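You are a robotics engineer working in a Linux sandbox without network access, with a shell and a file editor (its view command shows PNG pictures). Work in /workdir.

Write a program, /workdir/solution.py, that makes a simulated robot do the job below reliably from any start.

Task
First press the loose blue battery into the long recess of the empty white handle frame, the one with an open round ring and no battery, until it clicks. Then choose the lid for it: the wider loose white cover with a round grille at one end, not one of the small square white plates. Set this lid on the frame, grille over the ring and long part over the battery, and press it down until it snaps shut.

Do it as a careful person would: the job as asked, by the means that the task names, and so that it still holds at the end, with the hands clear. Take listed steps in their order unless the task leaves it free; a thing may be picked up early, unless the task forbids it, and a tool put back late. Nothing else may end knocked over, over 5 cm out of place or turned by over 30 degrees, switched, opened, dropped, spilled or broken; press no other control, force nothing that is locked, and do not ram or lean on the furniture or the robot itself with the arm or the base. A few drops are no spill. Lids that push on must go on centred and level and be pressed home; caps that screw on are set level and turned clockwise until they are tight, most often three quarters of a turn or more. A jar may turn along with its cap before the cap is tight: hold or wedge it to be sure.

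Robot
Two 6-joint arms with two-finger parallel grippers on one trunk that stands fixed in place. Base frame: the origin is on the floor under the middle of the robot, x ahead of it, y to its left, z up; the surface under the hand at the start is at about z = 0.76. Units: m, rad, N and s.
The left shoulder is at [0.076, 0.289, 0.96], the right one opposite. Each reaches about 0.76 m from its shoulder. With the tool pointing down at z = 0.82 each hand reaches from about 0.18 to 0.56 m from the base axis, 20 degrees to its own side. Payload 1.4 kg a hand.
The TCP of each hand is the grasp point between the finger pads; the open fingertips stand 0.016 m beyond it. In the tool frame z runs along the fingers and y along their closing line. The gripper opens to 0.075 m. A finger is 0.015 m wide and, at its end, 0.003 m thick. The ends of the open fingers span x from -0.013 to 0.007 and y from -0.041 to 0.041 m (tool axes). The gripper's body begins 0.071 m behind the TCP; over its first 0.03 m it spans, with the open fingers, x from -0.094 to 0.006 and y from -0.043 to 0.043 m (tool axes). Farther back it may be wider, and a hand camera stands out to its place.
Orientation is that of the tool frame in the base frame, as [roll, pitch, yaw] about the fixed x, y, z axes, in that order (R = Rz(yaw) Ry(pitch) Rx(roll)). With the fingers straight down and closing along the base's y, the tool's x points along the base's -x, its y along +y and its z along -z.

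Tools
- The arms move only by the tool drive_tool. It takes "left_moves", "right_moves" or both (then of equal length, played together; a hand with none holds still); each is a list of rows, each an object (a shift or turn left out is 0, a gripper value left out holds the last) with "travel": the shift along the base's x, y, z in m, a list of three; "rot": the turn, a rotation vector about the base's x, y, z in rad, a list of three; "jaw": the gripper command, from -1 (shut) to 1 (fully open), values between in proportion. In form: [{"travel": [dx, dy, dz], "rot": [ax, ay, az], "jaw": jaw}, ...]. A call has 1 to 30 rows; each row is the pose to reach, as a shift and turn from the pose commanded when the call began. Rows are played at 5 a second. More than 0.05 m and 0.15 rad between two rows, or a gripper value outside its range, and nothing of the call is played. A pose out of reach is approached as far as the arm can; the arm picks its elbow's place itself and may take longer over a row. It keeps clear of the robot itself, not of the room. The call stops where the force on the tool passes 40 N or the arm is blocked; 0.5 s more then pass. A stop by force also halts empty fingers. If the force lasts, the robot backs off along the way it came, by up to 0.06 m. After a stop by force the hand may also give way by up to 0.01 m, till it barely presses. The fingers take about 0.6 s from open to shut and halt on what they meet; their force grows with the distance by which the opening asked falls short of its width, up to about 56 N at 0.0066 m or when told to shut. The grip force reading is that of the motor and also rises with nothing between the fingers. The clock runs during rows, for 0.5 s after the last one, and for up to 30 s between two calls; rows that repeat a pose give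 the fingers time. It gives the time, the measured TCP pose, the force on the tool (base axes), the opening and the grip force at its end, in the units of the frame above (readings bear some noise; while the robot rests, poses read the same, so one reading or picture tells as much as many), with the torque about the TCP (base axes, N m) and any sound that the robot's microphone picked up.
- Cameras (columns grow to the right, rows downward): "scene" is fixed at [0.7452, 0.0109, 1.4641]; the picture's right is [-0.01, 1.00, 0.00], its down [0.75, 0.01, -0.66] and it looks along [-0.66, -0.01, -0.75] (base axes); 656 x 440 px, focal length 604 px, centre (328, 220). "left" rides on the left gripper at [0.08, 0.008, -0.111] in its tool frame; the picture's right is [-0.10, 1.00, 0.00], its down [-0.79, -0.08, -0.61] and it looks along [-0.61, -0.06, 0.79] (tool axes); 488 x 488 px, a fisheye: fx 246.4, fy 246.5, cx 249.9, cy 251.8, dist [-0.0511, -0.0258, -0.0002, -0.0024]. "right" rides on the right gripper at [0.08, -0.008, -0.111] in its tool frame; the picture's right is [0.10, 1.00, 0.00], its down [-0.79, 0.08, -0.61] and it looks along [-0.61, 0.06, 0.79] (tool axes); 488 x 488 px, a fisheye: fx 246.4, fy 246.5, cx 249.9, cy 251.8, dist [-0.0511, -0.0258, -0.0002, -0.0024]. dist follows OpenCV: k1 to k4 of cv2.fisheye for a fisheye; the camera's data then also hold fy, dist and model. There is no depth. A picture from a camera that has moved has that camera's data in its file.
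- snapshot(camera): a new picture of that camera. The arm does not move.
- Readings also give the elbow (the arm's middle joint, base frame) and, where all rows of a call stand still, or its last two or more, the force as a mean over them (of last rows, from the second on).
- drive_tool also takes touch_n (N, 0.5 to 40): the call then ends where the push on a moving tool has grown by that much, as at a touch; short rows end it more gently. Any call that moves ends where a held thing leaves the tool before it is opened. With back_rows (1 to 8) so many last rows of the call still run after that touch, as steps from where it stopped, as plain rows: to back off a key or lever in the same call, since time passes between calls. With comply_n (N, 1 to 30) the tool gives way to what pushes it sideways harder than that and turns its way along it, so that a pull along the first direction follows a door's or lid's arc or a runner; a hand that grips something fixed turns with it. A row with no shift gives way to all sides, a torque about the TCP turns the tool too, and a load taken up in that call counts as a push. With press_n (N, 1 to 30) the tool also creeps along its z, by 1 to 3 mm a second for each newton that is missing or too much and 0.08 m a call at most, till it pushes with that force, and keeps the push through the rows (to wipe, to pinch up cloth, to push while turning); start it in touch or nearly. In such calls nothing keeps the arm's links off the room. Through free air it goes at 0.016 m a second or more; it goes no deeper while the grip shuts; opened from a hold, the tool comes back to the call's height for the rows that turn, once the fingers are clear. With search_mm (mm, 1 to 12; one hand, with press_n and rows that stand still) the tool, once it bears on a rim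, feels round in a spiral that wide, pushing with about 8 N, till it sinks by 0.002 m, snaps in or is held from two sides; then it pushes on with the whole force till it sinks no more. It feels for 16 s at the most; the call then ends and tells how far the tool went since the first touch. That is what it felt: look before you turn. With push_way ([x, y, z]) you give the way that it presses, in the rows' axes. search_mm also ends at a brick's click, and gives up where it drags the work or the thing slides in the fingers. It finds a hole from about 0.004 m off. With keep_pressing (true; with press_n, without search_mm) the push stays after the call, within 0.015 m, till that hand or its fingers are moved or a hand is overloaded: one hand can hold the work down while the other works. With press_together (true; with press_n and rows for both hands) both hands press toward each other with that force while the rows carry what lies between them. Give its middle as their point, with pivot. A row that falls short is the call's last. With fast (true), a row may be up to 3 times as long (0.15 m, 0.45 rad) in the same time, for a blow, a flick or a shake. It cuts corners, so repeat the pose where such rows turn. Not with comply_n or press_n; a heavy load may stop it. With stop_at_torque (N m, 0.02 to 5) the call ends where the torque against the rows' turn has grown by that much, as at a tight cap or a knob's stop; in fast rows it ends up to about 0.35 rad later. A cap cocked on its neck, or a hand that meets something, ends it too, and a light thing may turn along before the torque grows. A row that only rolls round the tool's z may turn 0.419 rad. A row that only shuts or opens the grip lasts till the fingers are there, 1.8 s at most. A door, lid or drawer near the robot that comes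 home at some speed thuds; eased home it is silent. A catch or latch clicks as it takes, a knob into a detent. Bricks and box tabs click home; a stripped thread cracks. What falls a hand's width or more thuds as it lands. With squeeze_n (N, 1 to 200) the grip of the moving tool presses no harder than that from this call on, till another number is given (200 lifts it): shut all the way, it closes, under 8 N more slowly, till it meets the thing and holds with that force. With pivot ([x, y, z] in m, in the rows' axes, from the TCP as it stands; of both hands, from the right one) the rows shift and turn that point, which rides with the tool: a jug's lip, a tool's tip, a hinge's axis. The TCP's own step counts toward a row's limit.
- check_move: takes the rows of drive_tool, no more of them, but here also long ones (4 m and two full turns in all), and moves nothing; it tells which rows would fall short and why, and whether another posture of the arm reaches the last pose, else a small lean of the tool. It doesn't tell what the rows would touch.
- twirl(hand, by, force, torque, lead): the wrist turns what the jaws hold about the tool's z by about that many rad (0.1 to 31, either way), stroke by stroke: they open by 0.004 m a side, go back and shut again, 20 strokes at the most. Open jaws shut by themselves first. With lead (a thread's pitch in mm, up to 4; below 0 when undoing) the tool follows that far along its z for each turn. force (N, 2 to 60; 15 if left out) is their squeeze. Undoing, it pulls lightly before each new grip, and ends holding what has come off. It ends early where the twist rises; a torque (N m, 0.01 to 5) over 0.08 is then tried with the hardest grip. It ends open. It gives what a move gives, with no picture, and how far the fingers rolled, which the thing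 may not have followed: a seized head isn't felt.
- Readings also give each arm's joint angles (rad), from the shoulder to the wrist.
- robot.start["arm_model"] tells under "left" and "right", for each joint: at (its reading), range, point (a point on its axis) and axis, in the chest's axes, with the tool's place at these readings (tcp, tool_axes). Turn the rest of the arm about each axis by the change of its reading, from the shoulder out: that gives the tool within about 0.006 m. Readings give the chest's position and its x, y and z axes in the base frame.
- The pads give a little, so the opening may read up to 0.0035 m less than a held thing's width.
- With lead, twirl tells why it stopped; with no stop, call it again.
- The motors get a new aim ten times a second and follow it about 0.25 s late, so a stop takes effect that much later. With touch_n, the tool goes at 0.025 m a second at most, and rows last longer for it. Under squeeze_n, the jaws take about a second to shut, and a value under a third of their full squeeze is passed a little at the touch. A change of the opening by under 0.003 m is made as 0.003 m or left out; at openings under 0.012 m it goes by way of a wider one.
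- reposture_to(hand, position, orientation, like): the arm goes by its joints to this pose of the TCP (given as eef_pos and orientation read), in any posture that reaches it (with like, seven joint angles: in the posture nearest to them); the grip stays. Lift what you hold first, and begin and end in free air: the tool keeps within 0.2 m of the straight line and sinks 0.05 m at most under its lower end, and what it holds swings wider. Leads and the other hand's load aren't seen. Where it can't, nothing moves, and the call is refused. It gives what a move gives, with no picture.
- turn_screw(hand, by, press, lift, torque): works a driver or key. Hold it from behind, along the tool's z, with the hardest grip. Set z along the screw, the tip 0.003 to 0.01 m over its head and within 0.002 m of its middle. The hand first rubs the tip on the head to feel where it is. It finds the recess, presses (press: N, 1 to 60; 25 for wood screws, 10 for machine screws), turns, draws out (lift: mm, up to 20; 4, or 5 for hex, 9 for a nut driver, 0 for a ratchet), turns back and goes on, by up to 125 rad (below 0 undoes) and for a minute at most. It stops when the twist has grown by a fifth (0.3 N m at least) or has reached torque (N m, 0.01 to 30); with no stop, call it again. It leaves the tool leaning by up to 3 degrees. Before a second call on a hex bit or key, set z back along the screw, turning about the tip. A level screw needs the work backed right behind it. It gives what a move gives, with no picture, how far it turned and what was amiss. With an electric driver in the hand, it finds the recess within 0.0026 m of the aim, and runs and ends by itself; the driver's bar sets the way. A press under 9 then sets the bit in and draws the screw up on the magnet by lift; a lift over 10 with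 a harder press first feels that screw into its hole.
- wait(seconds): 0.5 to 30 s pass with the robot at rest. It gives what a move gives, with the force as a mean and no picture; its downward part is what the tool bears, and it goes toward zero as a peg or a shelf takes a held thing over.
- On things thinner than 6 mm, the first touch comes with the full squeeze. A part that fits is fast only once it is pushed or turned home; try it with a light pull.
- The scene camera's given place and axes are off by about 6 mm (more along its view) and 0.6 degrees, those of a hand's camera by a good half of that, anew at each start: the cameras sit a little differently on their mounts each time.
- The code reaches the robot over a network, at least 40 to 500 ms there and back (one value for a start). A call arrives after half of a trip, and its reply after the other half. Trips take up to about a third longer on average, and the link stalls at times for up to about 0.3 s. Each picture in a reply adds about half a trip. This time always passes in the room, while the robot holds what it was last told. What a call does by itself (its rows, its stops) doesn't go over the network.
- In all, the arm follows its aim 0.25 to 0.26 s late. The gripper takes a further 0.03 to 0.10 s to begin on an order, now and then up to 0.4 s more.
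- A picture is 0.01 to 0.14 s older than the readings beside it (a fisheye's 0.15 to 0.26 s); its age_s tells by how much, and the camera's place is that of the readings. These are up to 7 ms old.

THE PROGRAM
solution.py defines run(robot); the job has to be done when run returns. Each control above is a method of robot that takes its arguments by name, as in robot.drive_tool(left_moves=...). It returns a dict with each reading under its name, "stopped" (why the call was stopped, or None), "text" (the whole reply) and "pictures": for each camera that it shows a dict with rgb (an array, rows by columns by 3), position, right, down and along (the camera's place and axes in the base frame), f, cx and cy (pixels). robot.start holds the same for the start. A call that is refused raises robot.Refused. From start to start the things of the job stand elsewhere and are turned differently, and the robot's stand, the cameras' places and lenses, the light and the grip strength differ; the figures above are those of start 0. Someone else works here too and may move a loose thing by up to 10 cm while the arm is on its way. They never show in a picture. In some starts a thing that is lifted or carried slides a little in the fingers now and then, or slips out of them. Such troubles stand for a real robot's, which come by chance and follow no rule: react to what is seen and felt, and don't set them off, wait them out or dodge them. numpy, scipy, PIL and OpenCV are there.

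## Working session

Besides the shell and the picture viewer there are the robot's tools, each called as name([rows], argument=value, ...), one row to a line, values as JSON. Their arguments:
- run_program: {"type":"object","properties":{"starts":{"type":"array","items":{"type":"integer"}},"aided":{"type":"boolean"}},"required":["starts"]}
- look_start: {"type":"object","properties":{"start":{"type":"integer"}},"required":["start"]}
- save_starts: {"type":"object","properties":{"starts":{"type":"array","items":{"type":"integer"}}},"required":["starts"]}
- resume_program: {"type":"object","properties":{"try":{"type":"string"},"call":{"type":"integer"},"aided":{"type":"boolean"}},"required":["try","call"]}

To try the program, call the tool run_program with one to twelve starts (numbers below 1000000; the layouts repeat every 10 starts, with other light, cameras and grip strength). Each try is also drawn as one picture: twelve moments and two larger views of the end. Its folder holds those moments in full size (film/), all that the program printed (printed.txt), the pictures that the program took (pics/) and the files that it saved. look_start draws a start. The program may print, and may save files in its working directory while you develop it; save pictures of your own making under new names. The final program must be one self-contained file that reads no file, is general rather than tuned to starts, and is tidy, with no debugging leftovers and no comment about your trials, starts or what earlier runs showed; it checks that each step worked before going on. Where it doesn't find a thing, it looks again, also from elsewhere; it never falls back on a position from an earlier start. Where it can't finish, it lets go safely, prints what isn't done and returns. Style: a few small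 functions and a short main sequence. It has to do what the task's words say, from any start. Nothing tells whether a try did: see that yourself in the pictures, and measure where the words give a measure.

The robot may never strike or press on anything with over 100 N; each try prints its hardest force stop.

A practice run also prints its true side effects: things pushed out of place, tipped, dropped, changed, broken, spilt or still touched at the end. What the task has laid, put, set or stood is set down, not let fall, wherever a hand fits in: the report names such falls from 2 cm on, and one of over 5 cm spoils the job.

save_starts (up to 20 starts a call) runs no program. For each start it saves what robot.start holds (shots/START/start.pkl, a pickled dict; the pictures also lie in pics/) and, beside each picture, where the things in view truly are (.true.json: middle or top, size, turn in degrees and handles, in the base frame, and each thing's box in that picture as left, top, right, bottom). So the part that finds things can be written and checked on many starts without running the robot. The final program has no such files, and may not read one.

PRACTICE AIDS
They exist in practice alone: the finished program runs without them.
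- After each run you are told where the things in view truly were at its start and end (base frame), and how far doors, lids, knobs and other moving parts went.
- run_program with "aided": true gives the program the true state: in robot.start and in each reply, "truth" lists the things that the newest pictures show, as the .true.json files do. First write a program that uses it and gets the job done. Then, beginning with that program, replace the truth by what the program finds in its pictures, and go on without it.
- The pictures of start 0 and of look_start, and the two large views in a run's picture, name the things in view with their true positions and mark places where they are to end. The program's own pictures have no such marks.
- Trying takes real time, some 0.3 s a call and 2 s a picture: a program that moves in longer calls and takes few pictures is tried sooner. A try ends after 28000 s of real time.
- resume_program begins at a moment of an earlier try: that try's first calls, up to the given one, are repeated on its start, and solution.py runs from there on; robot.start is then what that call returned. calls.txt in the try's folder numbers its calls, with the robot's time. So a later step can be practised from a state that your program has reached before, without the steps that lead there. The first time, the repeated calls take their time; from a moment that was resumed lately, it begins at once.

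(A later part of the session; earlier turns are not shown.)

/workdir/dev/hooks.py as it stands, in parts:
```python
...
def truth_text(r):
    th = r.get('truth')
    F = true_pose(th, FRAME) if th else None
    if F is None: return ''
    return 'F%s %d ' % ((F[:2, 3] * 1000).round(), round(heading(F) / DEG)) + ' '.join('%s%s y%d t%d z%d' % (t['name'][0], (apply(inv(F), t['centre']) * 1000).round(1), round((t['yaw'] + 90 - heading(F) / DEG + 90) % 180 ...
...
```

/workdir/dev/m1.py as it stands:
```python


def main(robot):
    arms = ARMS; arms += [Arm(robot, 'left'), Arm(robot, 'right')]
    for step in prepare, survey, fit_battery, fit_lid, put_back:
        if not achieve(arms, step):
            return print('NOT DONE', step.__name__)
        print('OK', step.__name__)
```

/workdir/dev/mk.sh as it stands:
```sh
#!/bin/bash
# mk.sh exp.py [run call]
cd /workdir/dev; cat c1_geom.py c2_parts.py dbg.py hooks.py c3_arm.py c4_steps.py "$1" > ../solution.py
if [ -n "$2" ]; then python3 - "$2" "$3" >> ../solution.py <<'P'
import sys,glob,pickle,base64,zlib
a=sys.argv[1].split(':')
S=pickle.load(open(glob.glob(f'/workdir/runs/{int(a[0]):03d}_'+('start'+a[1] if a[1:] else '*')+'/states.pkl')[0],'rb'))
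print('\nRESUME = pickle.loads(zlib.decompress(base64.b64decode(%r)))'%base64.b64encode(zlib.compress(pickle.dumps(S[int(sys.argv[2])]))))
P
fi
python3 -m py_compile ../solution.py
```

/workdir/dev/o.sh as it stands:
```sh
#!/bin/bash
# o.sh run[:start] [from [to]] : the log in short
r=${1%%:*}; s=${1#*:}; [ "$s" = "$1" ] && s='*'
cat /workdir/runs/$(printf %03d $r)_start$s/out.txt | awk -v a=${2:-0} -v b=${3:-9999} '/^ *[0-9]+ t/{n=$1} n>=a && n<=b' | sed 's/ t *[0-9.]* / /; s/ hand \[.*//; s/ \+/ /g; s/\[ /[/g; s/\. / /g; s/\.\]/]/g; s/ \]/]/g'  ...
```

View /workdir/pics/m0.png

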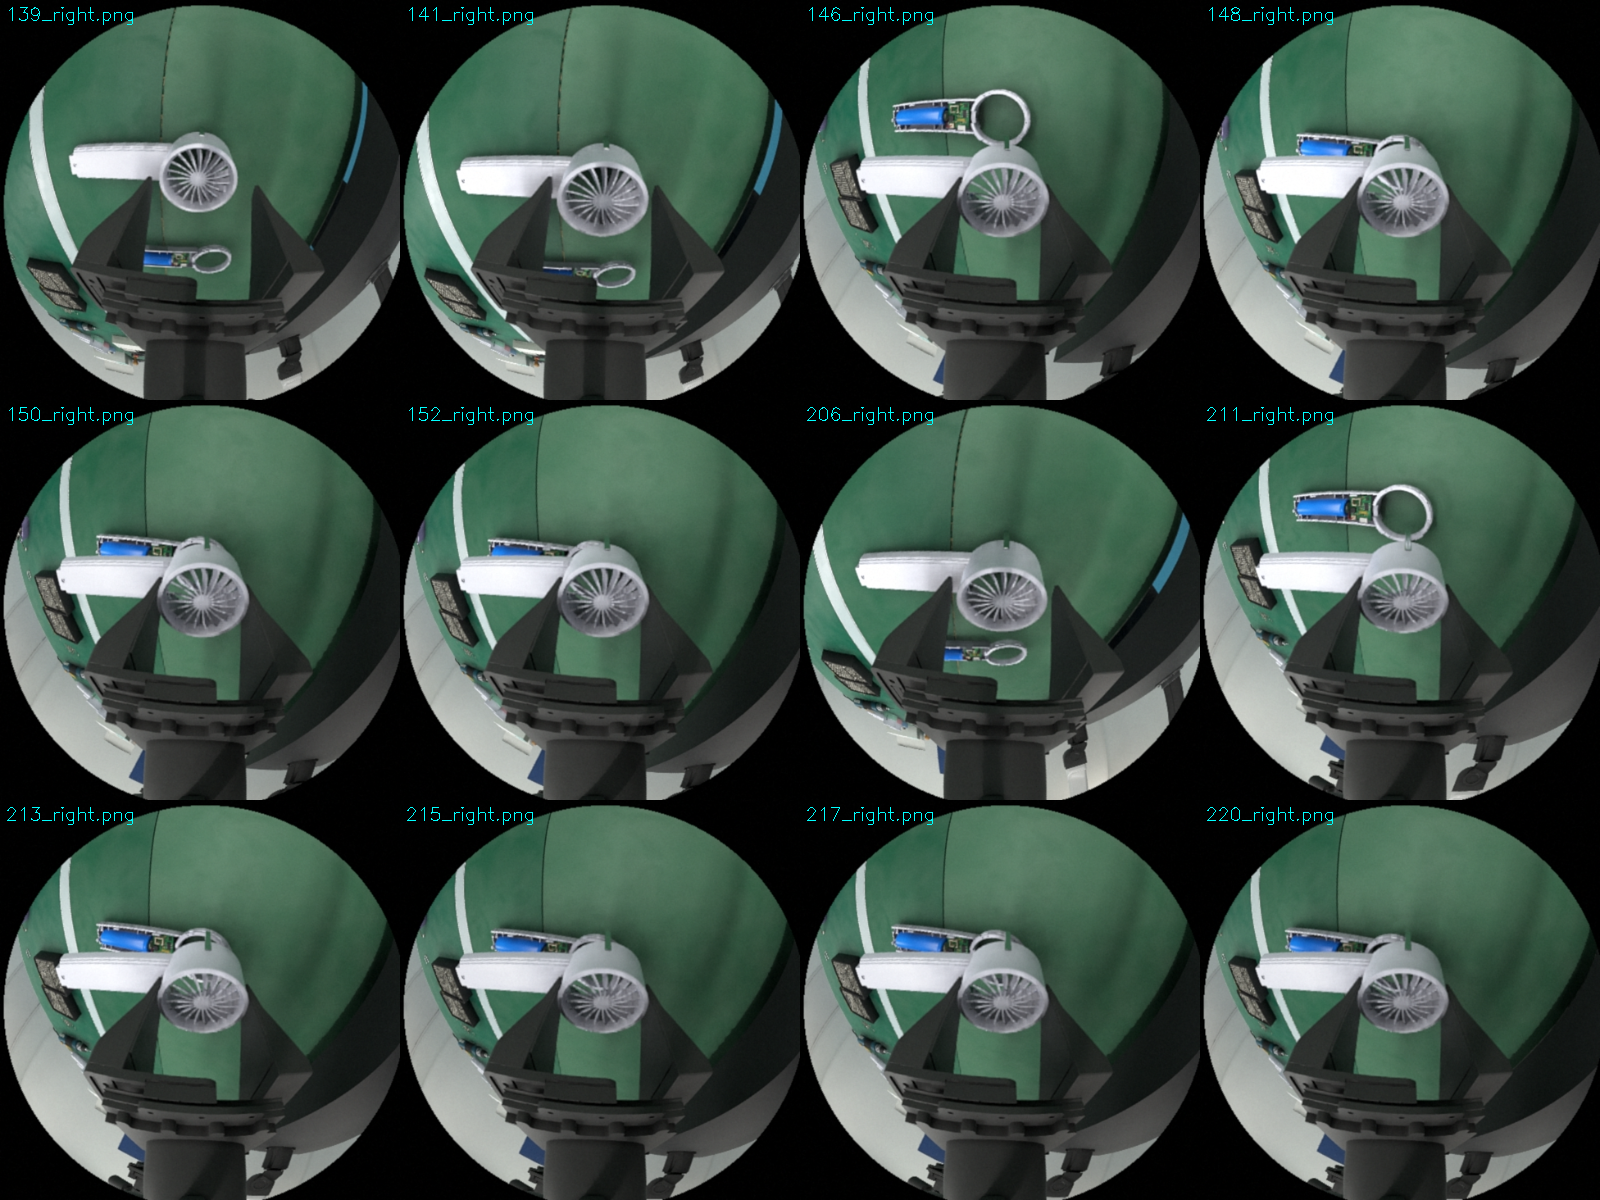

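```bash
cd /workdir; cat dev/dbg.py dev/hooks.py dev/lib.py; cat dev/sum.sh; cat dev/e3.py
```

```text
import pickle, json
def draw(view, items, box=None, k=3, centre=None):
    im = cv2.resize(view.rgb[..., ::-1].astype(np.uint8), None, fx=k, fy=k, interpolation=cv2.INTER_CUBIC)
    cl = cv2.resize(view.clear, None, fx=k, fy=k, interpolation=cv2.INTER_NEAREST)
    im[(cl - cv2.erode(cl, np.ones((3, 3)))) > 0] = (255, 255, 0)
    allp = []
    for (part, T), col in zip(items, [(0, 0, 255), (0, 255, 255), (255, 0, 255)]):
        e, uv, n, _ = part.shape.outline(view, inv(view.T) @ T); allp.append(uv)
        for p in uv: cv2.circle(im, tuple(np.round(((p + 0.5) * k - 0.5) * 16).astype(int)), 16, col, -1, cv2.LINE_AA, 4)
    if box:
        if centre is None: allp = np.concatenate(allp); centre = (allp.max(0) + allp.min(0)) / 2
        im = cv2.getRectSubPix(im, box, (float(centre[0] * k), float(centre[1] * k)))
    return im
def montage(ims, cols, path):
    ims = list(ims)
    while len(ims) % cols: ims.append(ims[0] * 0)
    cv2.imwrite(path, np.vstack([np.hstack(ims[i:i + cols]) for i in range(0, len(ims), cols)]))
NAMES = {'frame': 'handle frame', 'lid': 'rear shell', 'battery': 'battery cell'}
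def true_pose(things, part):
    t = [t for t in things if t['name'] == NAMES[part.name]]
    if not t: return None
    t = t[0]; T = part.lying(t['centre'][0], t['centre'][1], (t['yaw'] + 90) * DEG)
    return T @ shift({'frame': 0.0515, 'lid': 0.051, 'battery': 0}[part.name])
def fmt(g): return '[%6.1f %6.1f %6.1f mm | %5.1f %5.1f %5.1f deg]' % (*(g[:3] * 1000), *(g[3:] / DEG))


LOG = []
def note(kind, arm=None, **k):
    if kind == 'drive':
        r = arm.reply; s = arm.side
        extra = [l for l in r['text'].split('\n') if l.split(':')[0].replace('left_', '').replace('right_', '') not in ('clock', 'eef_pos', 'orientation', 'contact_force', 'wrist_torque', 'grip_width', 'finger_force', 'joint angles', 'elbow', 'chest position', 'chest axes', 'mean force') and 'joints allow' not in l]
        print('%3d' % getattr(arm.robot, 'n', 0) + ' t%5.1f %s p%s off%s F%s w%.1f %s %s %s' % (r['clock'], s[0], (arm.pose()[:3, 3] * 1000).round(0), (k['off'][:3] * 1000).round(0), np.round(r[s + '_contact_force']), r[s + '_grip_width'] * 1000, '', str(extra)[:60] if extra else '', truth_text(r)))
        LOG.append(dict(kind=kind, side=s, reply={a: b for a, b in r.items() if a != 'pictures'}, aim=arm.aim, **k))
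    elif kind == 'look':
        LOG.append(dict(kind=kind, side=arm.side, picture=k['picture'], T=k['view'].T.copy(), clear=np.packbits(k['view'].clear), read=arm.read(), mount=arm.mount.copy(), opening=arm.opening(), fits=[]))
    elif kind == 'fit':
        [l for l in LOG if l['kind'] == 'look'][-1]['fits'].append((k['part'].name, inv(k['view'].T) @ k['T'], k['share']))
def save_log(): pickle.dump(LOG, open('log.pkl', 'wb'))
def logged_view(l):
    v = View(l['picture']); v.T = l['T']; v.clear = np.unpackbits(l['clear'])[:v.clear.size].reshape(v.clear.shape); return v
PARTS = {p.name: p for p in (FRAME, LID, BATTERY, FAN, LAID)}
def truth_text(r):
    th = r.get('truth')
    F = true_pose(th, FRAME) if th else None
    if F is None: return ''
    return 'F%s %d ' % ((F[:2, 3] * 1000).round(), round(heading(F) / DEG)) + ' '.join('%s%s y%d t%d z%d' % (t['name'][0], (apply(inv(F), t['centre']) * 1000).round(1), round((t['yaw'] + 90 - heading(F) / DEG + 90) % 180 - 90), t['tilt'], round(t['foot_top_z'][0] * 1000 - 760)) for t in th if t['name'] in ('battery cell', 'rear shell') and norm(t['centre'] - F[:3, 3]) < 0.115)
def shares(): return ' '.join('%s%.2f' % (n[0], s) for n, T, s in [l for l in LOG if l['kind'] == 'look'][-1]['fits']) + ' #%d' % (len([l for l in LOG if l['kind'] == 'look']) - 1)


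import base64, zlib
STATES = {}
ARMS = []
RESUME = None
class Spy:
    """Counts the calls and keeps the program's state before each."""
    def __init__(self, robot): self._r, self.n = robot, (RESUME or {}).get('n', 0)
    def __getattr__(self, k):
        v = getattr(self._r, k)
        if k in ('start', 'Refused'): return v
        def call(*a, **kw):
            STATES[self.n] = dict(n=self.n, snapped=Arm.snapped, parts={n: (p.at, p.home) for n, p in PARTS.items()}, arms=[{k: (x.name if isinstance(x, Part) else {a: b for a, b in x.items() if a not in ('pictures', 'truth')} if k == 'reply' else x) for k, x in a.__dict__.items() if k != 'robot'} for a in ARMS])
            self.n += 1
            return v(*a, **kw)
        return call
def restore(robot):
    for d in RESUME['arms']:
        a = Arm.__new__(Arm); a.__dict__.update(d); a.robot = robot; a.load = PARTS.get(d['load']); ARMS.append(a)
    for n, T in RESUME['parts'].items(): PARTS[n].at, PARTS[n].home = T
    Arm.snapped = RESUME['snapped']
    return ARMS
def dev_run(robot, main):
    robot = Spy(robot)
    import sys, traceback
    real = sys.stdout; sys.stdout = open('out.txt', 'w')
    try: main(robot)
    except Exception: traceback.print_exc(file=sys.stdout); traceback.print_exc(limit=-2, file=real)
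    finally:
        sys.stdout.close(); sys.stdout = real
        print(''.join(l for l in open('out.txt') if l[0].isupper())[-600:])
        try: robot.__getattr__('snapshot')(camera='scene')
        except Exception: pass
        save_log(); pickle.dump(STATES, open('states.pkl', 'wb'))
def run(robot): dev_run(robot, main)
for f in ('c1_geom','c2_parts','dbg','hooks','c3_arm','c4_steps'): exec(open(f'/workdir/dev/{f}.py').read())
import glob,sys
def folder(run):
    a=str(run).split(':'); return glob.glob(f'/workdir/runs/{int(a[0]):03d}_'+('start'+a[1] if a[1:] else '*'))[0]
def load(run): return pickle.load(open(folder(run)+'/log.pkl','rb'))
def looks(run): return [l for l in load(run) if l['kind']=='look']
#!/bin/bash
# sum.sh run : the lid laying and the pinch in short
f() { sed 's/ t *[0-9.]* [lr] p\[[^]]*\]//; s/ b\[[^r]*/ /; s/ \+/ /g; s/\[ /[/g; s/\. / /g; s/\.\]/]/g; s/ \]/]/g' | cut -c1-100; }
for d in /workdir/runs/$(printf %03d $1)_start${2:-*}; do echo == $d | sed 's/.workdir.runs.//'
awk '/ w5[4-9]\.[0-9] .* r\[/ {a[n++]=$0; next} /rel|see frame/ {next} n>6 && / w7[0-9]/ {for(i=n-5;i<n;i++) print a[i]; print} {n=0}' $d/out.txt | f
grep -A2 "side " $d/out.txt | f; grep Trouble $d/out.txt | cut -c1-100
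done


def main(robot):
    arms = restore(robot)
    let_go(arms)
    print('RESULT', achieve(arms, fit_battery), Arm.snapped)
```

```bash
cd /workdir; bash dev/mk.sh m1.py; echo ok
```

```text
ok
```

run_program(starts=[112,118], aided=true)

```text
start 112: the program ran to its end; ended at 282 s after 163 calls; force stops 0; side effects: none; picture: runs/088_start112/film.png
truly, at the start (base frame, m): handle frame middle [0.217, -0.07, 0.771], turned 9.0 degrees; battery cell middle [0.335, 0.22, 0.769], turned 90.0 degrees; rear shell middle [0.387, -0.15, 0.779], turned 90.0 degrees; screw tray middle [0.619, 0.078, 0.773], turned 94.0 degrees; screw tray middle [0.638, 0.165, 0.773], turned 96.0 degrees
truly, at the end (base frame, m): handle frame middle [0.217, -0.074, 0.771], turned 8.0 degrees; air speed tester middle [0.496, 0.558, 0.778], turned 90.0 degrees; rear shell middle [0.217, -0.072, 0.784], turned 8.0 degrees; fan rotor middle [0.588, -0.372, 0.793], turned to 0.0 degrees (shut 0.0, open 360.0); motor housing middle [0.588, -0.372, 0.773], turned -135.0 degrees; driver bit middle [0.623, 0.365, 0.778], turned to 0.0 degrees (shut 0.0, open 360.0)
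truly, parts that move: vane wheel turns from 0 (shut) to 360 (open) degrees: 0 at the start, 0 to 0 on the way, 0 at the end; fan rotor turns from 0 (shut) to 360 (open) degrees: 0 at the start, 0 to 0 on the way, 0 at the end; driver bit turns from 0 (shut) to 360 (open) degrees: 0 at the start, 0 to 0 on the way, 0 at the end; fan rotor turns from 0 (shut) to 360 (open) degrees: 0 at the start, 0 to 0 on the way, 0 at the end; fan rotor turns from 0 (shut) to 360 (open) degrees: 0 at the start, 0 to 0 on the way, 0 at the end; driver lever turns from 0 (shut) to 7 (open) degrees: -0 at the start, -0 to -0 on the way, -0 at the end; fan button slides from 0 (shut) to 1 (open) mm: -0 at the start, -0 to -0 on the way, -0 at the end
OK prepare
OK survey
OK fit_battery
OK fit_lid
OK put_back

start 118: the program ran to its end; ended at 299 s after 169 calls; force stops 0; side effects: none; picture: runs/088_start118/film.png
truly, at the start (base frame, m): handle frame middle [0.363, 0.073, 0.771], turned 64.0 degrees; battery cell middle [0.385, 0.22, 0.769], turned 90.0 degrees; rear shell middle [0.437, -0.15, 0.779], turned 90.0 degrees; vane wheel middle [0.488, 0.52, 0.783], turned to 0.0 degrees (shut 0.0, open 360.0); screw tray middle [0.688, 0.165, 0.773], turned 96.0 degrees; screw tray middle [0.669, 0.079, 0.773], turned 94.0 degrees; air speed tester middle [0.546, 0.558, 0.778], turned 90.0 degrees
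truly, at the end (base frame, m): handle frame middle [0.362, 0.073, 0.771], turned 64.0 degrees; rear shell middle [0.361, 0.074, 0.784], turned 64.0 degrees; fan rotor middle [0.638, -0.372, 0.793], turned to 0.0 degrees (shut 0.0, open 360.0); air speed tester middle [0.546, 0.558, 0.778], turned 90.0 degrees; motor housing middle [0.638, -0.372, 0.773], turned -135.0 degrees; cell charger plug middle [0.488, 0.71, 0.83], turned 90.0 degrees; driver bit middle [0.673, 0.365, 0.778], turned to 0.0 degrees (shut 0.0, open 360.0)
truly, parts that move: vane wheel turns from 0 (shut) to 360 (open) degrees: 0 at the start, 0 to 0 on the way, 0 at the end; fan rotor turns from 0 (shut) to 360 (open) degrees: 0 at the start, 0 to 0 on the way, 0 at the end; fan rotor turns from 0 (shut) to 360 (open) degrees: 0 at the start, 0 to 0 on the way, 0 at the end; fan rotor turns from 0 (shut) to 360 (open) degrees: 0 at the start, 0 to 0 on the way, 0 at the end; driver bit turns from 0 (shut) to 360 (open) degrees: 0 at the start, 0 to 0 on the way, 0 at the end; fan button slides from 0 (shut) to 1 (open) mm: -0 at the start, -0 to -0 on the way, -0 at the end
OK prepare
OK survey
OK fit_battery
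Trouble: the frame isn't seen.
OK fit_lid
OK put_back
```

```bash
cd /workdir; W=170 bash dev/o.sh 88:112 | sed -n '/OK fit_battery/,/OK fit_lid/p'; echo; W=170 bash dev/o.sh 88:118 | sed -n '/OK fit_battery/,/OK fit_lid/p'
```

```text
OK fit_battery
 89 l p[267 360 946] off[-3 0 -4] F[-0 -1 -2] w9.8 F[307 -14] 179 
 find frame [(0.94, 0.73), (0.11, 0.5), (0.77, 0.92)] [0.309 -0.021]
 find lid [(0.98, 0.9), (0.6, 0.11), (0.19, 0.36)] [0.339 -0.158]
 plan right cost -25 [-0.0 0.0 35.0 mm | 0.0 0.0 -90.0 deg]
 92 r p[271 -360 950] off[1 0 -0] F[3 -0 0] w75.0 F[307 -14] 179 
 93 r p[341 -161 874] off[-1 -3 1] F[-3 -2 -0] w75.0 F[307 -14] 179 
 see lid l0.94 #21 fix [-0.3 0.2 -2.6 mm | 0.7 1.3 -0.1 deg] moved [2.8 7.6] 1.7
 95 r p[345 -151 835] off[3 -1 4] F[0 0 1] w75.0 F[307 -14] 179 
 see lid l0.97 #22 fix [-0.1 0.1 0.6 mm | 0.2 0.3 -0.0 deg] moved [-1 0.5] 0.2
 97 r p[344 -151 807] off[3 0 4] F[1 0 2] w75.0 F[307 -14] 179 
 see lid l0.95 #23 fix [0.0 -0.1 -0.3 mm | -0.4 -0.2 0.0 deg] moved [0 0.2] -0.1
 99 r p[343 -150 806] off[2 1 3] F[1 -1 2] w55.2 F[307 -14] 179 
100 r p[343 -151 840] off[-2 -1 -7] F[1 0 -4] w54.5 F[307 -14] 179 
101 r p[288 20 841] off[-0 1 1] F[-1 -3 0] w58.8 F[307 -14] 179 r[-30.9 -33.6 72] y-4 t16 z25 
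 see frame l0.88 l0.89 l0.89 f0.93 #24 fix [0.2 -0.1 2.4 mm | -0.4 -1.1 -0.0 deg] moved [4.2 3.4] 1.7
 rel [14.2 -39.3 47.1 mm | -0.9 15.7 -3.8 deg]
103 r p[293 -20 831] off[-2 0 -4] F[2 3 -2] w58.9 F[307 -14] 179 r[-33.5 2.3 66] y-1 t18 z18 
 see frame l0.84 l0.82 l0.83 f0.93 #25 fix [0.0 -0.0 -0.0 mm | -0.0 -0.0 -0.0 deg] moved [-0.7 -0.6] -0.4
 rel [9.7 1.3 40.3 mm | 0.5 17.4 0.8 deg]
105 r p[292 -19 824] off[1 2 3] F[1 0 2] w58.9 F[307 -14] 179 r[-33.5 2.3 59] y-1 t18 z10 
 see frame l0.85 l0.81 l0.82 f0.88 #26 fix [0.0 -0.0 -0.4 mm | -0.0 -0.0 -0.0 deg] moved [-1.7 0.5] 0.1
 rel [9.4 0.3 32.9 mm | -0.0 17.4 0.0 deg]
107 r p[290 -19 817] off[1 2 4] F[2 -1 2] w58.9 F[307 -14] 179 r[-32.5 2.3 52] y-1 t18 z3 
 see frame l0.84 l0.85 l0.87 f0.95 #27 fix [0.0 -0.0 -0.0 mm | -0.0 -0.0 -0.0 deg] moved [-0.7 0.5] 0.2
 rel [10.3 0.9 25.7 mm | -0.2 17.4 -0.1 deg]
109 r p[289 -18 809] off[1 2 4] F[0 -0 1] w58.9 F[307 -14] 179 r[-32.5 2.3 44] y-1 t19 z-5 
110 r p[299 -19 809] off[-1 -1 2] F[-2 -3 0] w58.9 F[307 -14] 179 r[-40.5 2.2 44] y-1 t18 z-5 
111 r p[307 -18 807] off[-2 0 1] F[-1 1 0] w58.9 F[311 -13] 178 r[-43.5 1.3 43] y0 t19 z-6 
112 r p[309 -19 806] off[-2 -0 3] F[-2 -3 2] w58.9 F[310 -13] 178 r[-46.5 1.2 35] y0 t12 z-6 
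113 r p[313 -18 807] off[-1 0 6] F[-3 -3 3] w58.9 F[311 -13] 178 r[-48.5 0.1 30] y0 t7 z-3 
114 r p[314 -18 807] off[1 1 7] F[-3 -4 4] w58.9 F[311 -13] 178 r[-49.5 0.1 28] y0 t4 z-1 
115 r p[314 -18 807] off[1 1 7] F[-2 -2 2] w74.9 F[312 -13] 178 r[-49.5 0.1 27] y0 t3 z-2 
116 r p[310 -21 852] off[-1 -4 -5] F[0 -1 -1] w74.9 F[312 -13] 178 r[-49.5 0.1 27] y0 t3 z-2 
117 r p[268 -361 949] off[-2 -1 -1] F[-2 1 -2] w74.9 F[312 -13] 178 r[-49.5 0.1 27] y0 t3 z-2 
 plan left cost -19 [-108.6 -0.0 19.0 mm | 25.1 -0.0 178.2 deg]
119 r p[268 -361 949] off[-2 -1 -1] F[-2 1 -1] w74.9 F[312 -13] 178 r[-49.5 0.1 27] y0 t3 z-2 
120 l p[268 360 948] off[-2 0 -2] F[1 -0 -1] w59.7 F[312 -13] 178 r[-49.5 0.1 27] y0 t3 z-2 
121 l p[419 -15 847] off[0 0 3] F[-1 2 -0] w59.7 F[312 -13] 178 r[-49.5 0.1 27] y0 t3 z-2
 see covered frame c0.92 #28 fix [0.9 0.6 -1.6 mm | 1.4 -2.1 0.0 deg] moved [3.2 -4.4] -3.3
123 l p[422 -26 807] off[2 -1 7] F[-1 2 2] w59.7 F[312 -13] 178 r[-49.5 0.1 27] y0 t3 z-2
 see covered frame c0.98 #29 fix [0.1 -0.3 -1.1 mm | -0.7 -0.3 -0.0 deg] moved [2 -0.5] -0.1
125 l p[424 -26 779] off[2 -2 7] F[0 -1 1] w59.7 F[312 -13] 178 r[-49.5 0.1 27] y0 t3 z-2
 see covered frame c0.99 #30 fix [-0.1 -0.2 -0.3 mm | -0.4 0.3 0.0 deg] moved [2.7 0.3] 0.2
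127 l p[424 -25 780] off[2 -2 7] F[-1 2 1] w33.2 F[311 -12] 177 r[-49.5 0.1 27] y0 t2 z0
128 l p[409 -6 813] off[-2 2 -6] F[3 -2 -0] w33.2 F[294 1] 178 r[-49.1 -10.9 64] y0 t43 z23
129 r p[353 -46 858] off[2 -0 6] F[1 -1 2] w74.9 F[294 1] 178 r[-49.1 -10.9 64] y0 t43 z23
 side c0.82 #31 [4.6 -5.6 5.1 mm | -0.7 3.6 -4.5 deg]
131 r p[344 -5 820] off[-1 -4 3] F[-2 -4 2] w74.8 F[297 4] 179 r[-50.3 -12 64] y0 t43 z22
132 r p[343 0 822] off[-2 1 5] F[-3 -2 2] w24.7 ['heard: snap'] F[297 7] 179 r[-49.3 -9 63] y0 t42 z23
133 r p[343 -2 819] off[-2 -1 3] F[-1 -1 1] w75.0 F[298 9] 179 r[-50.4 -8 63] y0 t42 z23
134 r p[342 -38 851] off[2 1 -2] F[2 2 -2] w75.0 F[298 9] 179 r[-49.4 -8 63] y0 t42 z23
135 r p[268 -358 949] off[-2 2 -1] F[-2 1 -1] w75.0 F[298 9] 179 r[-49.4 -8 63] y0 t42 z23
136 l p[410 -11 810] off[-1 2 0] F[-2 3 -1] w33.3 F[298 -2] 180 r[-49.5 0 57] y0 t1 z32
137 l p[413 -13 796] off[2 -1 5] F[-0 1 1] w33.3 F[300 -5] 180 r[-49.5 0 44] y0 t1 z18
138 l p[409 -11 776] off[1 -1 6] F[-2 1 2] w33.3 F[296 -2] 180 r[-50.5 0 25] y0 t1 z0
139 l p[410 -12 776] off[1 -1 6] F[0 2 1] w60.3 F[296 -2] 180 r[-50.5 0 24] y0 t0 z-1
140 l p[394 -9 817] off[-2 3 -8] F[2 -0 -2] w60.3 F[296 -2] 180 r[-50.5 0 24] y0 t0 z-1
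OK fit_lid

OK fit_battery
 69 l p[271 360 949] off[1 0 -1] F[3 0 1] w9.7 F[315 -0] 179 
 find frame [(0.99, 0.65), (0.48, 0.28), (0.11, 0.39)] [0.321 0.003]
 find lid [(0.67, 0.14), (0.4, 0.04), (0.94, 0.79)] [0.392 -0.147]
 plan right cost -20 [-0.0 1.7 34.9 mm | -6.3 -6.3 -89.8 deg]
 72 r p[276 -346 949] off[-0 1 -1] F[1 0 0] w75.0 F[315 -0] 179 
 73 r p[395 -151 876] off[-1 -2 3] F[-2 -1 1] w75.0 F[315 -0] 179 
 see lid l0.88 #19 fix [-0.5 0.0 3.5 mm | 0.2 2.8 -0.0 deg] moved [-8.9 -0.3] -1.8
 75 r p[386 -151 834] off[1 0 4] F[-2 1 2] w75.0 F[315 -0] 179 
 see lid l0.84 #20 fix [-0.0 -0.1 0.5 mm | -0.4 0.1 0.0 deg] moved [-0.6 0.1] -0.1
 77 r p[387 -149 808] off[4 1 5] F[-0 0 2] w75.0 F[315 -0] 179 
 see lid l0.77 #21 fix [0.1 0.0 -0.8 mm | 0.0 -0.4 -0.0 deg] moved [-0.8 2.9] -0.0
 79 r p[384 -150 806] off[1 -0 2] F[-2 -0 1] w55.0 F[315 -0] 179 
 80 r p[385 -151 841] off[-2 -2 -6] F[2 1 -1] w55.0 F[315 -0] 179 
 81 r p[297 37 846] off[-2 -1 2] F[-3 -4 1] w54.6 F[315 -0] 179 r[-29.6 -51.6 79] y4 t15 z34 
 see frame l0.81 l0.80 l0.80 f0.91 #22 fix [0.2 -0.0 -0.9 mm | -0.1 -1.4 0.0 deg] moved [-1.5 -9.8] -2.6
 rel [14.7 -48.5 55.1 mm | 0.7 16.2 2.9 deg]
 83 r p[300 -13 832] off[-2 1 -4] F[2 4 -1] w54.6 F[315 -0] 179 r[-31.5 0.3 66] y2 t17 z20 
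 see frame l0.73 l0.73 l0.73 f0.71 #23 fix [0.0 0.0 -0.4 mm | 0.0 -0.0 0.0 deg] moved [2 -0.5] -0.1
 rel [12.5 -0.3 40.0 mm | -1.7 18.0 0.9 deg]
 85 r p[300 -13 825] off[-2 -0 0] F[-2 -0 1] w58.7 F[315 -0] 179 r[-33.5 2.3 58] y1 t16 z12 
Trouble: the frame isn't seen.
 87 r p[383 -153 844] off[-3 -0 -4] F[-2 -1 -0] w59.0 F[315 -0] 179 
 88 r p[387 -151 823] off[1 1 3] F[-1 1 1] w59.0 F[315 -0] 179 
 89 r p[386 -152 808] off[2 2 8] F[0 0 4] w59.0 F[315 -0] 179 
 90 r p[387 -153 806] off[3 2 6] F[-1 -1 3] w74.8 F[315 -0] 179 
 91 r p[390 -157 851] off[-2 1 -5] F[-0 1 -2] w74.8 F[315 -0] 179 
 92 r p[390 -157 851] off[-2 1 -5] F[-0 1 -1] w74.8 F[315 -0] 179 
 93 r p[393 -162 895] off[-3 1 -6] F[-6 -2 -2] w74.8 F[315 -0] 179 
 94 r p[273 -360 948] off[4 -0 -2] F[3 0 0] w74.8 F[315 -0] 179 
 find frame [(0.99, 0.66), (0.47, 0.28), (0.15, 0.41)] [0.321 0.003]
 find lid [(0.66, 0.15), (0.4, 0.04), (0.94, 0.79)] [0.391 -0.147]
 plan right cost -24 [-0.0 0.0 35.0 mm | 0.0 0.0 -90.0 deg]
 98 r p[282 -364 946] off[3 -0 -2] F[2 -1 1] w74.8 F[315 -0] 179 
 99 r p[394 -149 874] off[-0 -1 1] F[-5 -4 0] w74.8 F[315 -0] 179 
 see lid l0.85 #25 fix [-0.8 -0.3 1.1 mm | -0.9 4.7 0.1 deg] moved [-6.1 -1.1] -1.9
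101 r p[387 -149 835] off[-2 -1 3] F[-3 -2 0] w74.8 F[315 -0] 179 
 see lid l0.74 #26 fix [-0.1 -0.0 1.3 mm | -0.1 0.3 0.0 deg] moved [-0.3 0.1] -0.4
103 r p[388 -149 807] off[3 1 4] F[1 0 1] w74.8 F[315 -0] 179 
 see lid l0.77 #27 fix [0.0 -0.0 -0.0 mm | -0.1 -0.1 0.0 deg] moved [-0.4 1] 0.1
105 r p[387 -149 806] off[2 0 3] F[-1 -1 1] w54.8 F[315 -0] 179 
106 r p[386 -150 841] off[-3 -2 -6] F[2 1 -2] w54.8 F[315 -0] 179 
107 r p[301 41 842] off[-1 -1 2] F[-1 -3 -0] w54.6 F[315 -0] 179 r[-31.6 -49.7 75] y2 t16 z29 
 see frame l0.89 l0.75 l0.75 f0.90 #28 fix [0.2 -0.0 0.1 mm | -0.0 -1.2 0.0 deg] moved [0.4 -8.3] -2.7
 rel [12.8 -48.7 48.5 mm | -0.2 16.6 2.6 deg]
109 r p[301 -8 834] off[-3 -0 -4] F[1 4 -1] w54.6 F[315 -0] 179 r[-30.5 2.4 69] y0 t18 z21 
 see frame l0.96 l0.70 l0.69 f0.76 #29 fix [0.0 0.0 0.4 mm | 0.0 -0.0 0.0 deg] moved [3.4 -0.9] -0.1
 rel [13.4 -0.2 38.9 mm | -0.7 17.8 0.3 deg]
111 r p[302 -10 827] off[-4 -0 0] F[-2 -3 1] w54.6 F[315 -0] 179 r[-31.6 4.3 62] y0 t17 z14 
 see frame l0.92 l0.71 l0.67 f0.87 #30 fix [0.0 0.0 0.0 mm | 0.0 -0.0 0.0 deg] moved [0.1 0.2] -0.1
 rel [11.7 2.1 31.6 mm | -0.9 17.5 0.3 deg]
113 r p[301 -9 827] off[-1 -1 0] F[-1 -4 1] w58.7 F[315 -0] 179 r[-32.6 5.3 61] y-1 t18 z13 
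 see frame l0.81 l0.81 l0.87 f0.72 #31 fix [0.0 -0.0 0.0 mm | -0.0 -0.0 0.0 deg] moved [-1.2 1.4] 0.3
 rel [12.6 5.7 34.9 mm | 3.3 17.4 -0.1 deg]
115 r p[303 -6 825] off[-1 -1 -4] F[1 3 -2] w59.0 F[315 -0] 179 r[-32.5 0.3 61] y0 t18 z14 
 see frame l0.83 l0.87 l0.88 f0.65 #32 fix [0.0 -0.0 0.0 mm | -0.0 -0.0 -0.0 deg] moved [-0.2 -1.6] -0.4
 rel [10.4 -1.1 32.6 mm | -0.5 17.6 0.3 deg]
117 r p[301 -7 816] off[-0 2 2] F[0 -2 1] w59.0 F[315 -0] 179 r[-32.5 2.3 52] y-1 t18 z5 
 see frame l0.93 l0.94 l0.94 f0.61 #33 fix [-0.0 0.0 -0.0 mm | 0.0 0.0 -0.0 deg] moved [-1.2 0.7] 0.5
 rel [11.3 1.2 24.5 mm | 0.3 17.4 -0.2 deg]
119 r p[301 -6 810] off[0 2 4] F[-1 -0 2] w59.0 F[315 -0] 179 r[-32.5 1.3 46] y-1 t18 z-1 
120 r p[312 -7 810] off[-2 1 2] F[-2 -2 -1] w59.0 F[315 -0] 179 r[-42.5 1.2 47] y0 t18 z-1 
121 r p[317 -9 808] off[-3 -1 1] F[-3 -3 -1] w59.0 F[319 -4] -179 r[-43.5 0.9 45] y-2 t18 z-3 
122 r p[320 -9 807] off[-3 -0 3] F[-4 -3 0] w59.0 F[319 -4] -179 r[-46.5 0.9 37] y-2 t11 z-3 
123 r p[323 -9 806] off[-3 -0 4] F[-3 -2 2] w59.0 F[319 -4] -179 r[-48.5 0.9 30] y-2 t6 z-3 
124 r p[324 -9 807] off[0 -0 6] F[-2 -3 2] w59.0 F[319 -4] -179 r[-49.5 2 28] y-2 t3 z-1 
125 r p[324 -9 807] off[0 -0 6] F[-3 -2 1] w74.8 F[319 -4] -179 r[-49.5 2 27] y-2 t3 z-2 
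126 r p[320 -12 851] off[-1 -2 -6] F[2 2 -2] w74.8 F[319 -4] -179 r[-49.5 2 27] y-2 t3 z-2 
127 r p[272 -362 948] off[2 -2 -2] F[1 1 -0] w74.8 F[319 -4] -179 r[-49.5 2 27] y-2 t3 z-2 
 plan left cost -20 [-110.3 -0.0 19.4 mm | 12.6 -0.0 179.6 deg]
129 r p[272 -362 948] off[2 -2 -2] F[-2 0 -1] w74.8 F[319 -4] -179 r[-49.5 2 27] y-2 t3 z-2 
130 l p[272 363 948] off[-1 -2 -1] F[1 0 -1] w60.1 F[319 -4] -179 r[-49.5 2 27] y-2 t3 z-2 
131 l p[432 -12 848] off[-1 1 4] F[-6 5 -1] w60.1 F[319 -4] -179 r[-49.5 2 27] y-2 t3 z-2
 see covered frame c0.81 #34 fix [0.5 0.4 2.8 mm | 0.9 -1.2 0.0 deg] moved [4.7 4.5] 3.2
133 l p[436 -2 806] off[-1 -3 5] F[-3 2 0] w60.1 F[319 -4] -179 r[-49.5 2 27] y-2 t3 z-2
 see covered frame c0.84 #35 fix [0.0 -0.1 0.1 mm | -0.3 -0.1 -0.0 deg] moved [3.3 1.4] 0.3
135 l p[440 1 780] off[2 -2 7] F[-0 -1 2] w60.1 F[319 -4] -179 r[-49.5 2 27] y-2 t3 z-2
 see covered frame c0.85 #36 fix [-0.0 -0.1 0.4 mm | -0.1 0.1 0.0 deg] moved [1 -0.2] -0.1
137 l p[441 2 779] off[2 -1 6] F[2 -2 2] w33.2 F[318 -3] 180 r[-49.5 1 28] y0 t3 z0
138 l p[415 15 810] off[-1 2 -8] F[3 -2 -2] w33.2 F[292 3] 180 r[-49.5 -12 59] y-1 t42 z19
139 r p[351 -27 855] off[-2 -1 4] F[2 -0 0] w74.8 F[292 4] 180 r[-49.5 -11 59] y-1 t42 z19
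 side c0.58 #37 [8.3 -10.6 -5.9 mm | -1.2 -3.8 -3.3 deg]
141 r p[343 12 807] off[-3 -3 3] F[-3 -3 2] w74.8 F[294 5] 180 r[-49.5 -11 59] y0 t42 z18 
142 r p[343 14 806] off[-2 -1 1] F[-3 -3 2] w25.3 ['heard: snap'] F[294 10] 179 r[-49.4 -8 58] y0 t42 z18
143 r p[343 13 805] off[-2 -2 1] F[-3 -1 1] w74.6 F[295 10] 179 r[-49.3 -9 58] y0 t42 z18
144 r p[343 -23 836] off[2 1 -3] F[3 1 -2] w74.6 F[295 10] 179 r[-49.3 -9 58] y0 t42 z18
145 r p[269 -358 950] off[-1 2 -0] F[-2 2 -2] w74.6 F[295 10] 179 r[-49.3 -9 58] y0 t42 z18
146 l p[416 11 809] off[0 1 1] F[-6 4 -1] w33.2 F[296 7] 180 r[-50.5 0 59] y0 t2 z32
147 l p[417 10 794] off[1 -0 3] F[-4 4 1] w33.2 F[298 6] 180 r[-49.5 1 43] y0 t2 z17
148 l p[415 11 776] off[1 -0 7] F[-2 2 1] w33.2 F[295 6] -179 r[-49.5 -0 25] y0 t1 z-1
149 l p[415 12 776] off[2 0 7] F[1 2 0] w60.3 F[294 7] 180 r[-50.5 0 24] y0 t0 z-1
150 l p[407 14 817] off[-1 3 -8] F[1 -0 -1] w60.3 F[294 7] 180 r[-50.5 0 24] y0 t0 z-1
OK fit_lid
```

```bash
cd /workdir; cat > dev/e5.py <<'E'


def main(robot):
    r = robot.wait(seconds=0.5)
    r2 = robot.snapshot(camera='scene')
    print('T', truth_text(r2))
    for t in r2['truth']:
        if t['name'] in ('rear shell', 'handle frame'): print('T', t['name'], t['centre'], t['yaw'], t['tilt'])
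    print('T', r['right_eef_pos'], r['right_orientation'], r['right_grip_width'])
E
bash dev/mk.sh e5.py
```

```text
(no output)
```

resume_program(try="087_start112", call=127, aided=true)

```text
start 112: the program ran to its end; ended at 211 s after 3 calls; force stops 0; side effects: shell is still touched; picture: runs/089_start112/film.png
truly, at the start (base frame, m): handle frame middle [0.217, -0.07, 0.771], turned 9.0 degrees; battery cell middle [0.335, 0.22, 0.769], turned 90.0 degrees; rear shell middle [0.387, -0.15, 0.779], turned 90.0 degrees; screw tray middle [0.619, 0.078, 0.773], turned 94.0 degrees; screw tray middle [0.638, 0.165, 0.773], turned 96.0 degrees
truly, at the end (base frame, m): handle frame middle [0.36, -0.012, 0.771], turned 87.0 degrees; rear shell middle [0.34, -0.014, 0.811], turned 87.0 degrees; battery cell middle [0.394, -0.013, 0.771], turned 87.0 degrees; vane wheel middle [0.438, 0.52, 0.783], turned to 0.0 degrees (shut 0.0, open 360.0); screw tray middle [0.619, 0.078, 0.773], turned 94.0 degrees; air speed tester middle [0.496, 0.558, 0.778], turned 90.0 degrees; cell charger plug middle [0.438, 0.71, 0.83], turned 90.0 degrees; screw tray middle [0.638, 0.165, 0.773], turned 96.0 degrees
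truly, parts that move: vane wheel turns from 0 (shut) to 360 (open) degrees: 0 at the start, 0 to 0 on the way, 0 at the end; fan rotor turns from 0 (shut) to 360 (open) degrees: 0 at the start, 0 to 0 on the way, 0 at the end; fan rotor turns from 0 (shut) to 360 (open) degrees: 0 at the start, 0 to 0 on the way, 0 at the end; fan rotor turns from 0 (shut) to 360 (open) degrees: 0 at the start, 0 to 0 on the way, 0 at the end
T F[309.  -9.] 177 r[-31.6   3.   51. ] y0 t18 z4 b[-85.5  -0.8  11. ] y0 t19 z0
T handle frame [0.36, -0.012, 0.771] 87.0 0
T rear shell [0.34, -0.014, 0.811] 87.0 18
T [0.2871, -0.0124, 0.8144] [-2.883, 0.003, -1.588] 0.0586
```

resume_program(try="087_start112", call=130, aided=true)

```text
start 112: the program ran to its end; ended at 217 s after 3 calls; force stops 0; side effects: shell is still touched; picture: runs/090_start112/film.png
truly, at the start (base frame, m): handle frame middle [0.217, -0.07, 0.771], turned 9.0 degrees; battery cell middle [0.335, 0.22, 0.769], turned 90.0 degrees; rear shell middle [0.387, -0.15, 0.779], turned 90.0 degrees; screw tray middle [0.619, 0.078, 0.773], turned 94.0 degrees; screw tray middle [0.638, 0.165, 0.773], turned 96.0 degrees
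truly, at the end (base frame, m): handle frame middle [0.361, -0.011, 0.771], turned 87.0 degrees; rear shell middle [0.354, -0.011, 0.805], turned 87.0 degrees; battery cell middle [0.396, -0.013, 0.771], turned 86.0 degrees; vane wheel middle [0.438, 0.52, 0.783], turned to 0.0 degrees (shut 0.0, open 360.0); screw tray middle [0.619, 0.078, 0.773], turned 94.0 degrees; air speed tester middle [0.496, 0.558, 0.778], turned 90.0 degrees; screw tray middle [0.638, 0.165, 0.773], turned 96.0 degrees; fan rotor middle [0.745, -0.073, 0.793], turned to 0.0 degrees (shut 0.0, open 360.0)
truly, parts that move: vane wheel turns from 0 (shut) to 360 (open) degrees: 0 at the start, 0 to 0 on the way, 0 at the end; fan rotor turns from 0 (shut) to 360 (open) degrees: 0 at the start, 0 to 0 on the way, 0 at the end
T F[310.  -8.] 177 r[-44.5   0.4  45. ] y0 t17 z-2 b[-86.6   0.2  11. ] y-1 t19 z0
T handle frame [0.361, -0.011, 0.771] 87.0 0
T rear shell [0.354, -0.011, 0.805] 87.0 17
T [0.3025, -0.0108, 0.809] [-2.89, 0.023, -1.587] 0.0587
```

resume_program(try="087_start112", call=133, aided=true)

```text
start 112: the program ran to its end; ended at 222 s after 3 calls; force stops 0; side effects: shell is still touched; picture: runs/091_start112/film.png
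truly, at the start (base frame, m): handle frame middle [0.217, -0.07, 0.771], turned 9.0 degrees; battery cell middle [0.335, 0.22, 0.769], turned 90.0 degrees; rear shell middle [0.387, -0.15, 0.779], turned 90.0 degrees; screw tray middle [0.619, 0.078, 0.773], turned 94.0 degrees; screw tray middle [0.638, 0.165, 0.773], turned 96.0 degrees
truly, at the end (base frame, m): handle frame middle [0.362, -0.011, 0.771], turned 88.0 degrees; rear shell middle [0.36, -0.012, 0.788], turned 87.0 degrees; battery cell middle [0.397, -0.013, 0.771], turned 87.0 degrees; vane wheel middle [0.438, 0.52, 0.783], turned to 0.0 degrees (shut 0.0, open 360.0); screw tray middle [0.619, 0.078, 0.773], turned 94.0 degrees; air speed tester middle [0.496, 0.558, 0.778], turned 90.0 degrees; screw tray middle [0.638, 0.165, 0.773], turned 96.0 degrees; driver bit middle [0.623, 0.365, 0.778], turned to 0.0 degrees (shut 0.0, open 360.0); fan rotor middle [0.745, -0.073, 0.793], turned to 0.0 degrees (shut 0.0, open 360.0); motor housing middle [0.745, -0.073, 0.773], turned 142.0 degrees
truly, parts that move: vane wheel turns from 0 (shut) to 360 (open) degrees: 0 at the start, 0 to 0 on the way, 0 at the end; fan rotor turns from 0 (shut) to 360 (open) degrees: 0 at the start, 0 to 0 on the way, 0 at the end; driver bit turns from 0 (shut) to 360 (open) degrees: 0 at the start, 0 to 0 on the way, 0 at the end
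T F[311.  -9.] 178 r[-49.5   1.1  28. ] y-1 t3 z-1 b[-86.5   0.8  11. ] y-1 t20 z0
T handle frame [0.362, -0.011, 0.771] 88.0 0
T rear shell [0.36, -0.012, 0.788] 87.0 3
T [0.3099, -0.0115, 0.8047] [3.14, 0.017, -1.583] 0.0587
```

resume_program(try="087_start112", call=136, aided=true)

```text
start 112: the program ran to its end; ended at 229 s after 3 calls; force stops 0; side effects: none; picture: runs/092_start112/film.png
truly, at the start (base frame, m): handle frame middle [0.217, -0.07, 0.771], turned 9.0 degrees; battery cell middle [0.335, 0.22, 0.769], turned 90.0 degrees; rear shell middle [0.387, -0.15, 0.779], turned 90.0 degrees; screw tray middle [0.619, 0.078, 0.773], turned 94.0 degrees; screw tray middle [0.638, 0.165, 0.773], turned 96.0 degrees
truly, at the end (base frame, m): handle frame middle [0.365, -0.012, 0.771], turned 88.0 degrees; vane wheel middle [0.438, 0.52, 0.783], turned to 0.0 degrees (shut 0.0, open 360.0); air speed tester middle [0.496, 0.558, 0.778], turned 90.0 degrees; fan rotor middle [0.588, -0.372, 0.793], turned to 0.0 degrees (shut 0.0, open 360.0); motor housing middle [0.588, -0.372, 0.773], turned -135.0 degrees; rear shell middle [0.362, -0.018, 0.787], turned 80.0 degrees; driver bit middle [0.623, 0.365, 0.778], turned to 0.0 degrees (shut 0.0, open 360.0); battery cell middle [0.4, -0.013, 0.771], turned 87.0 degrees
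truly, parts that move: vane wheel turns from 0 (shut) to 360 (open) degrees: 0 at the start, 0 to 0 on the way, 0 at the end; driver bit turns from 0 (shut) to 360 (open) degrees: 0 at the start, 0 to 0 on the way, 0 at the end; fan rotor turns from 0 (shut) to 360 (open) degrees: 0 at the start, 0 to 0 on the way, 0 at the end
T F[314. -10.] 178 r[-48.7   6.1  27. ] y-8 t3 z-2 b[-86.5  -0.2  11. ] y-1 t20 z0
T handle frame [0.365, -0.012, 0.771] 88.0 0
T rear shell [0.362, -0.018, 0.787] 80.0 3
T [0.2626, -0.359, 0.9478] [3.105, -0.018, 3.127] 0.0747
```

resume_program(try="087_start112", call=134, aided=true)

```text
start 112: the program ran to its end; ended at 224 s after 3 calls; force stops 0; side effects: shell is still touched; picture: runs/093_start112/film.png
truly, at the start (base frame, m): handle frame middle [0.217, -0.07, 0.771], turned 9.0 degrees; battery cell middle [0.335, 0.22, 0.769], turned 90.0 degrees; rear shell middle [0.387, -0.15, 0.779], turned 90.0 degrees; screw tray middle [0.619, 0.078, 0.773], turned 94.0 degrees; screw tray middle [0.638, 0.165, 0.773], turned 96.0 degrees
truly, at the end (base frame, m): handle frame middle [0.366, -0.012, 0.771], turned 88.0 degrees; rear shell middle [0.365, -0.012, 0.788], turned 87.0 degrees; battery cell middle [0.401, -0.013, 0.771], turned 87.0 degrees; vane wheel middle [0.438, 0.52, 0.783], turned to 0.0 degrees (shut 0.0, open 360.0); screw tray middle [0.619, 0.078, 0.773], turned 94.0 degrees; air speed tester middle [0.496, 0.558, 0.778], turned 90.0 degrees; screw tray middle [0.638, 0.165, 0.773], turned 96.0 degrees; driver bit middle [0.623, 0.365, 0.778], turned to 0.0 degrees (shut 0.0, open 360.0); fan rotor middle [0.745, -0.073, 0.793], turned to 0.0 degrees (shut 0.0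, open 360.0); motor housing middle [0.745, -0.073, 0.773], turned 142.0 degrees
truly, parts that move: vane wheel turns from 0 (shut) to 360 (open) degrees: 0 at the start, 0 to 0 on the way, 0 at the end; driver bit turns from 0 (shut) to 360 (open) degrees: 0 at the start, 0 to 0 on the way, 0 at the end; fan rotor turns from 0 (shut) to 360 (open) degrees: 0 at the start, 0 to 0 on the way, 0 at the end
T F[315. -10.] 178 r[-50.5   0.   28. ] y-1 t3 z0 b[-86.5  -0.2  11. ] y-1 t20 z0
T handle frame [0.366, -0.012, 0.771] 88.0 0
T rear shell [0.365, -0.012, 0.788] 87.0 3
T [0.308, -0.0117, 0.8048] [3.128, 0.016, -1.585] 0.0746
```

resume_program(try="087_start112", call=135, aided=true)

```text
start 112: the program ran to its end; ended at 225 s after 3 calls; force stops 0; side effects: none; picture: runs/094_start112/film.png
truly, at the start (base frame, m): handle frame middle [0.217, -0.07, 0.771], turned 9.0 degrees; battery cell middle [0.335, 0.22, 0.769], turned 90.0 degrees; rear shell middle [0.387, -0.15, 0.779], turned 90.0 degrees; screw tray middle [0.619, 0.078, 0.773], turned 94.0 degrees; screw tray middle [0.638, 0.165, 0.773], turned 96.0 degrees
truly, at the end (base frame, m): handle frame middle [0.365, -0.012, 0.771], turned 88.0 degrees; rear shell middle [0.362, -0.018, 0.787], turned 80.0 degrees; battery cell middle [0.4, -0.013, 0.771], turned 87.0 degrees; vane wheel middle [0.438, 0.52, 0.783], turned to 0.0 degrees (shut 0.0, open 360.0); screw tray middle [0.619, 0.078, 0.773], turned 94.0 degrees; air speed tester middle [0.496, 0.558, 0.778], turned 90.0 degrees; screw tray middle [0.638, 0.165, 0.773], turned 96.0 degrees; driver bit middle [0.623, 0.365, 0.778], turned to 0.0 degrees (shut 0.0, open 360.0); fan rotor middle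 [0.745, -0.073, 0.793], turned to 0.0 degrees (shut 0.0, open 360.0)
truly, parts that move: vane wheel turns from 0 (shut) to 360 (open) degrees: 0 at the start, 0 to 0 on the way, 0 at the end; driver bit turns from 0 (shut) to 360 (open) degrees: 0 at the start, 0 to 0 on the way, 0 at the end; fan rotor turns from 0 (shut) to 360 (open) degrees: 0 at the start, 0 to 0 on the way, 0 at the end
T F[314. -10.] 178 r[-48.7   6.1  27. ] y-8 t3 z-2 b[-86.5  -0.2  11. ] y-1 t20 z0
T handle frame [0.365, -0.012, 0.771] 88.0 0
T rear shell [0.362, -0.018, 0.787] 80.0 3
T [0.3057, -0.0131, 0.8471] [3.117, 0.0, -1.589] 0.0747
```

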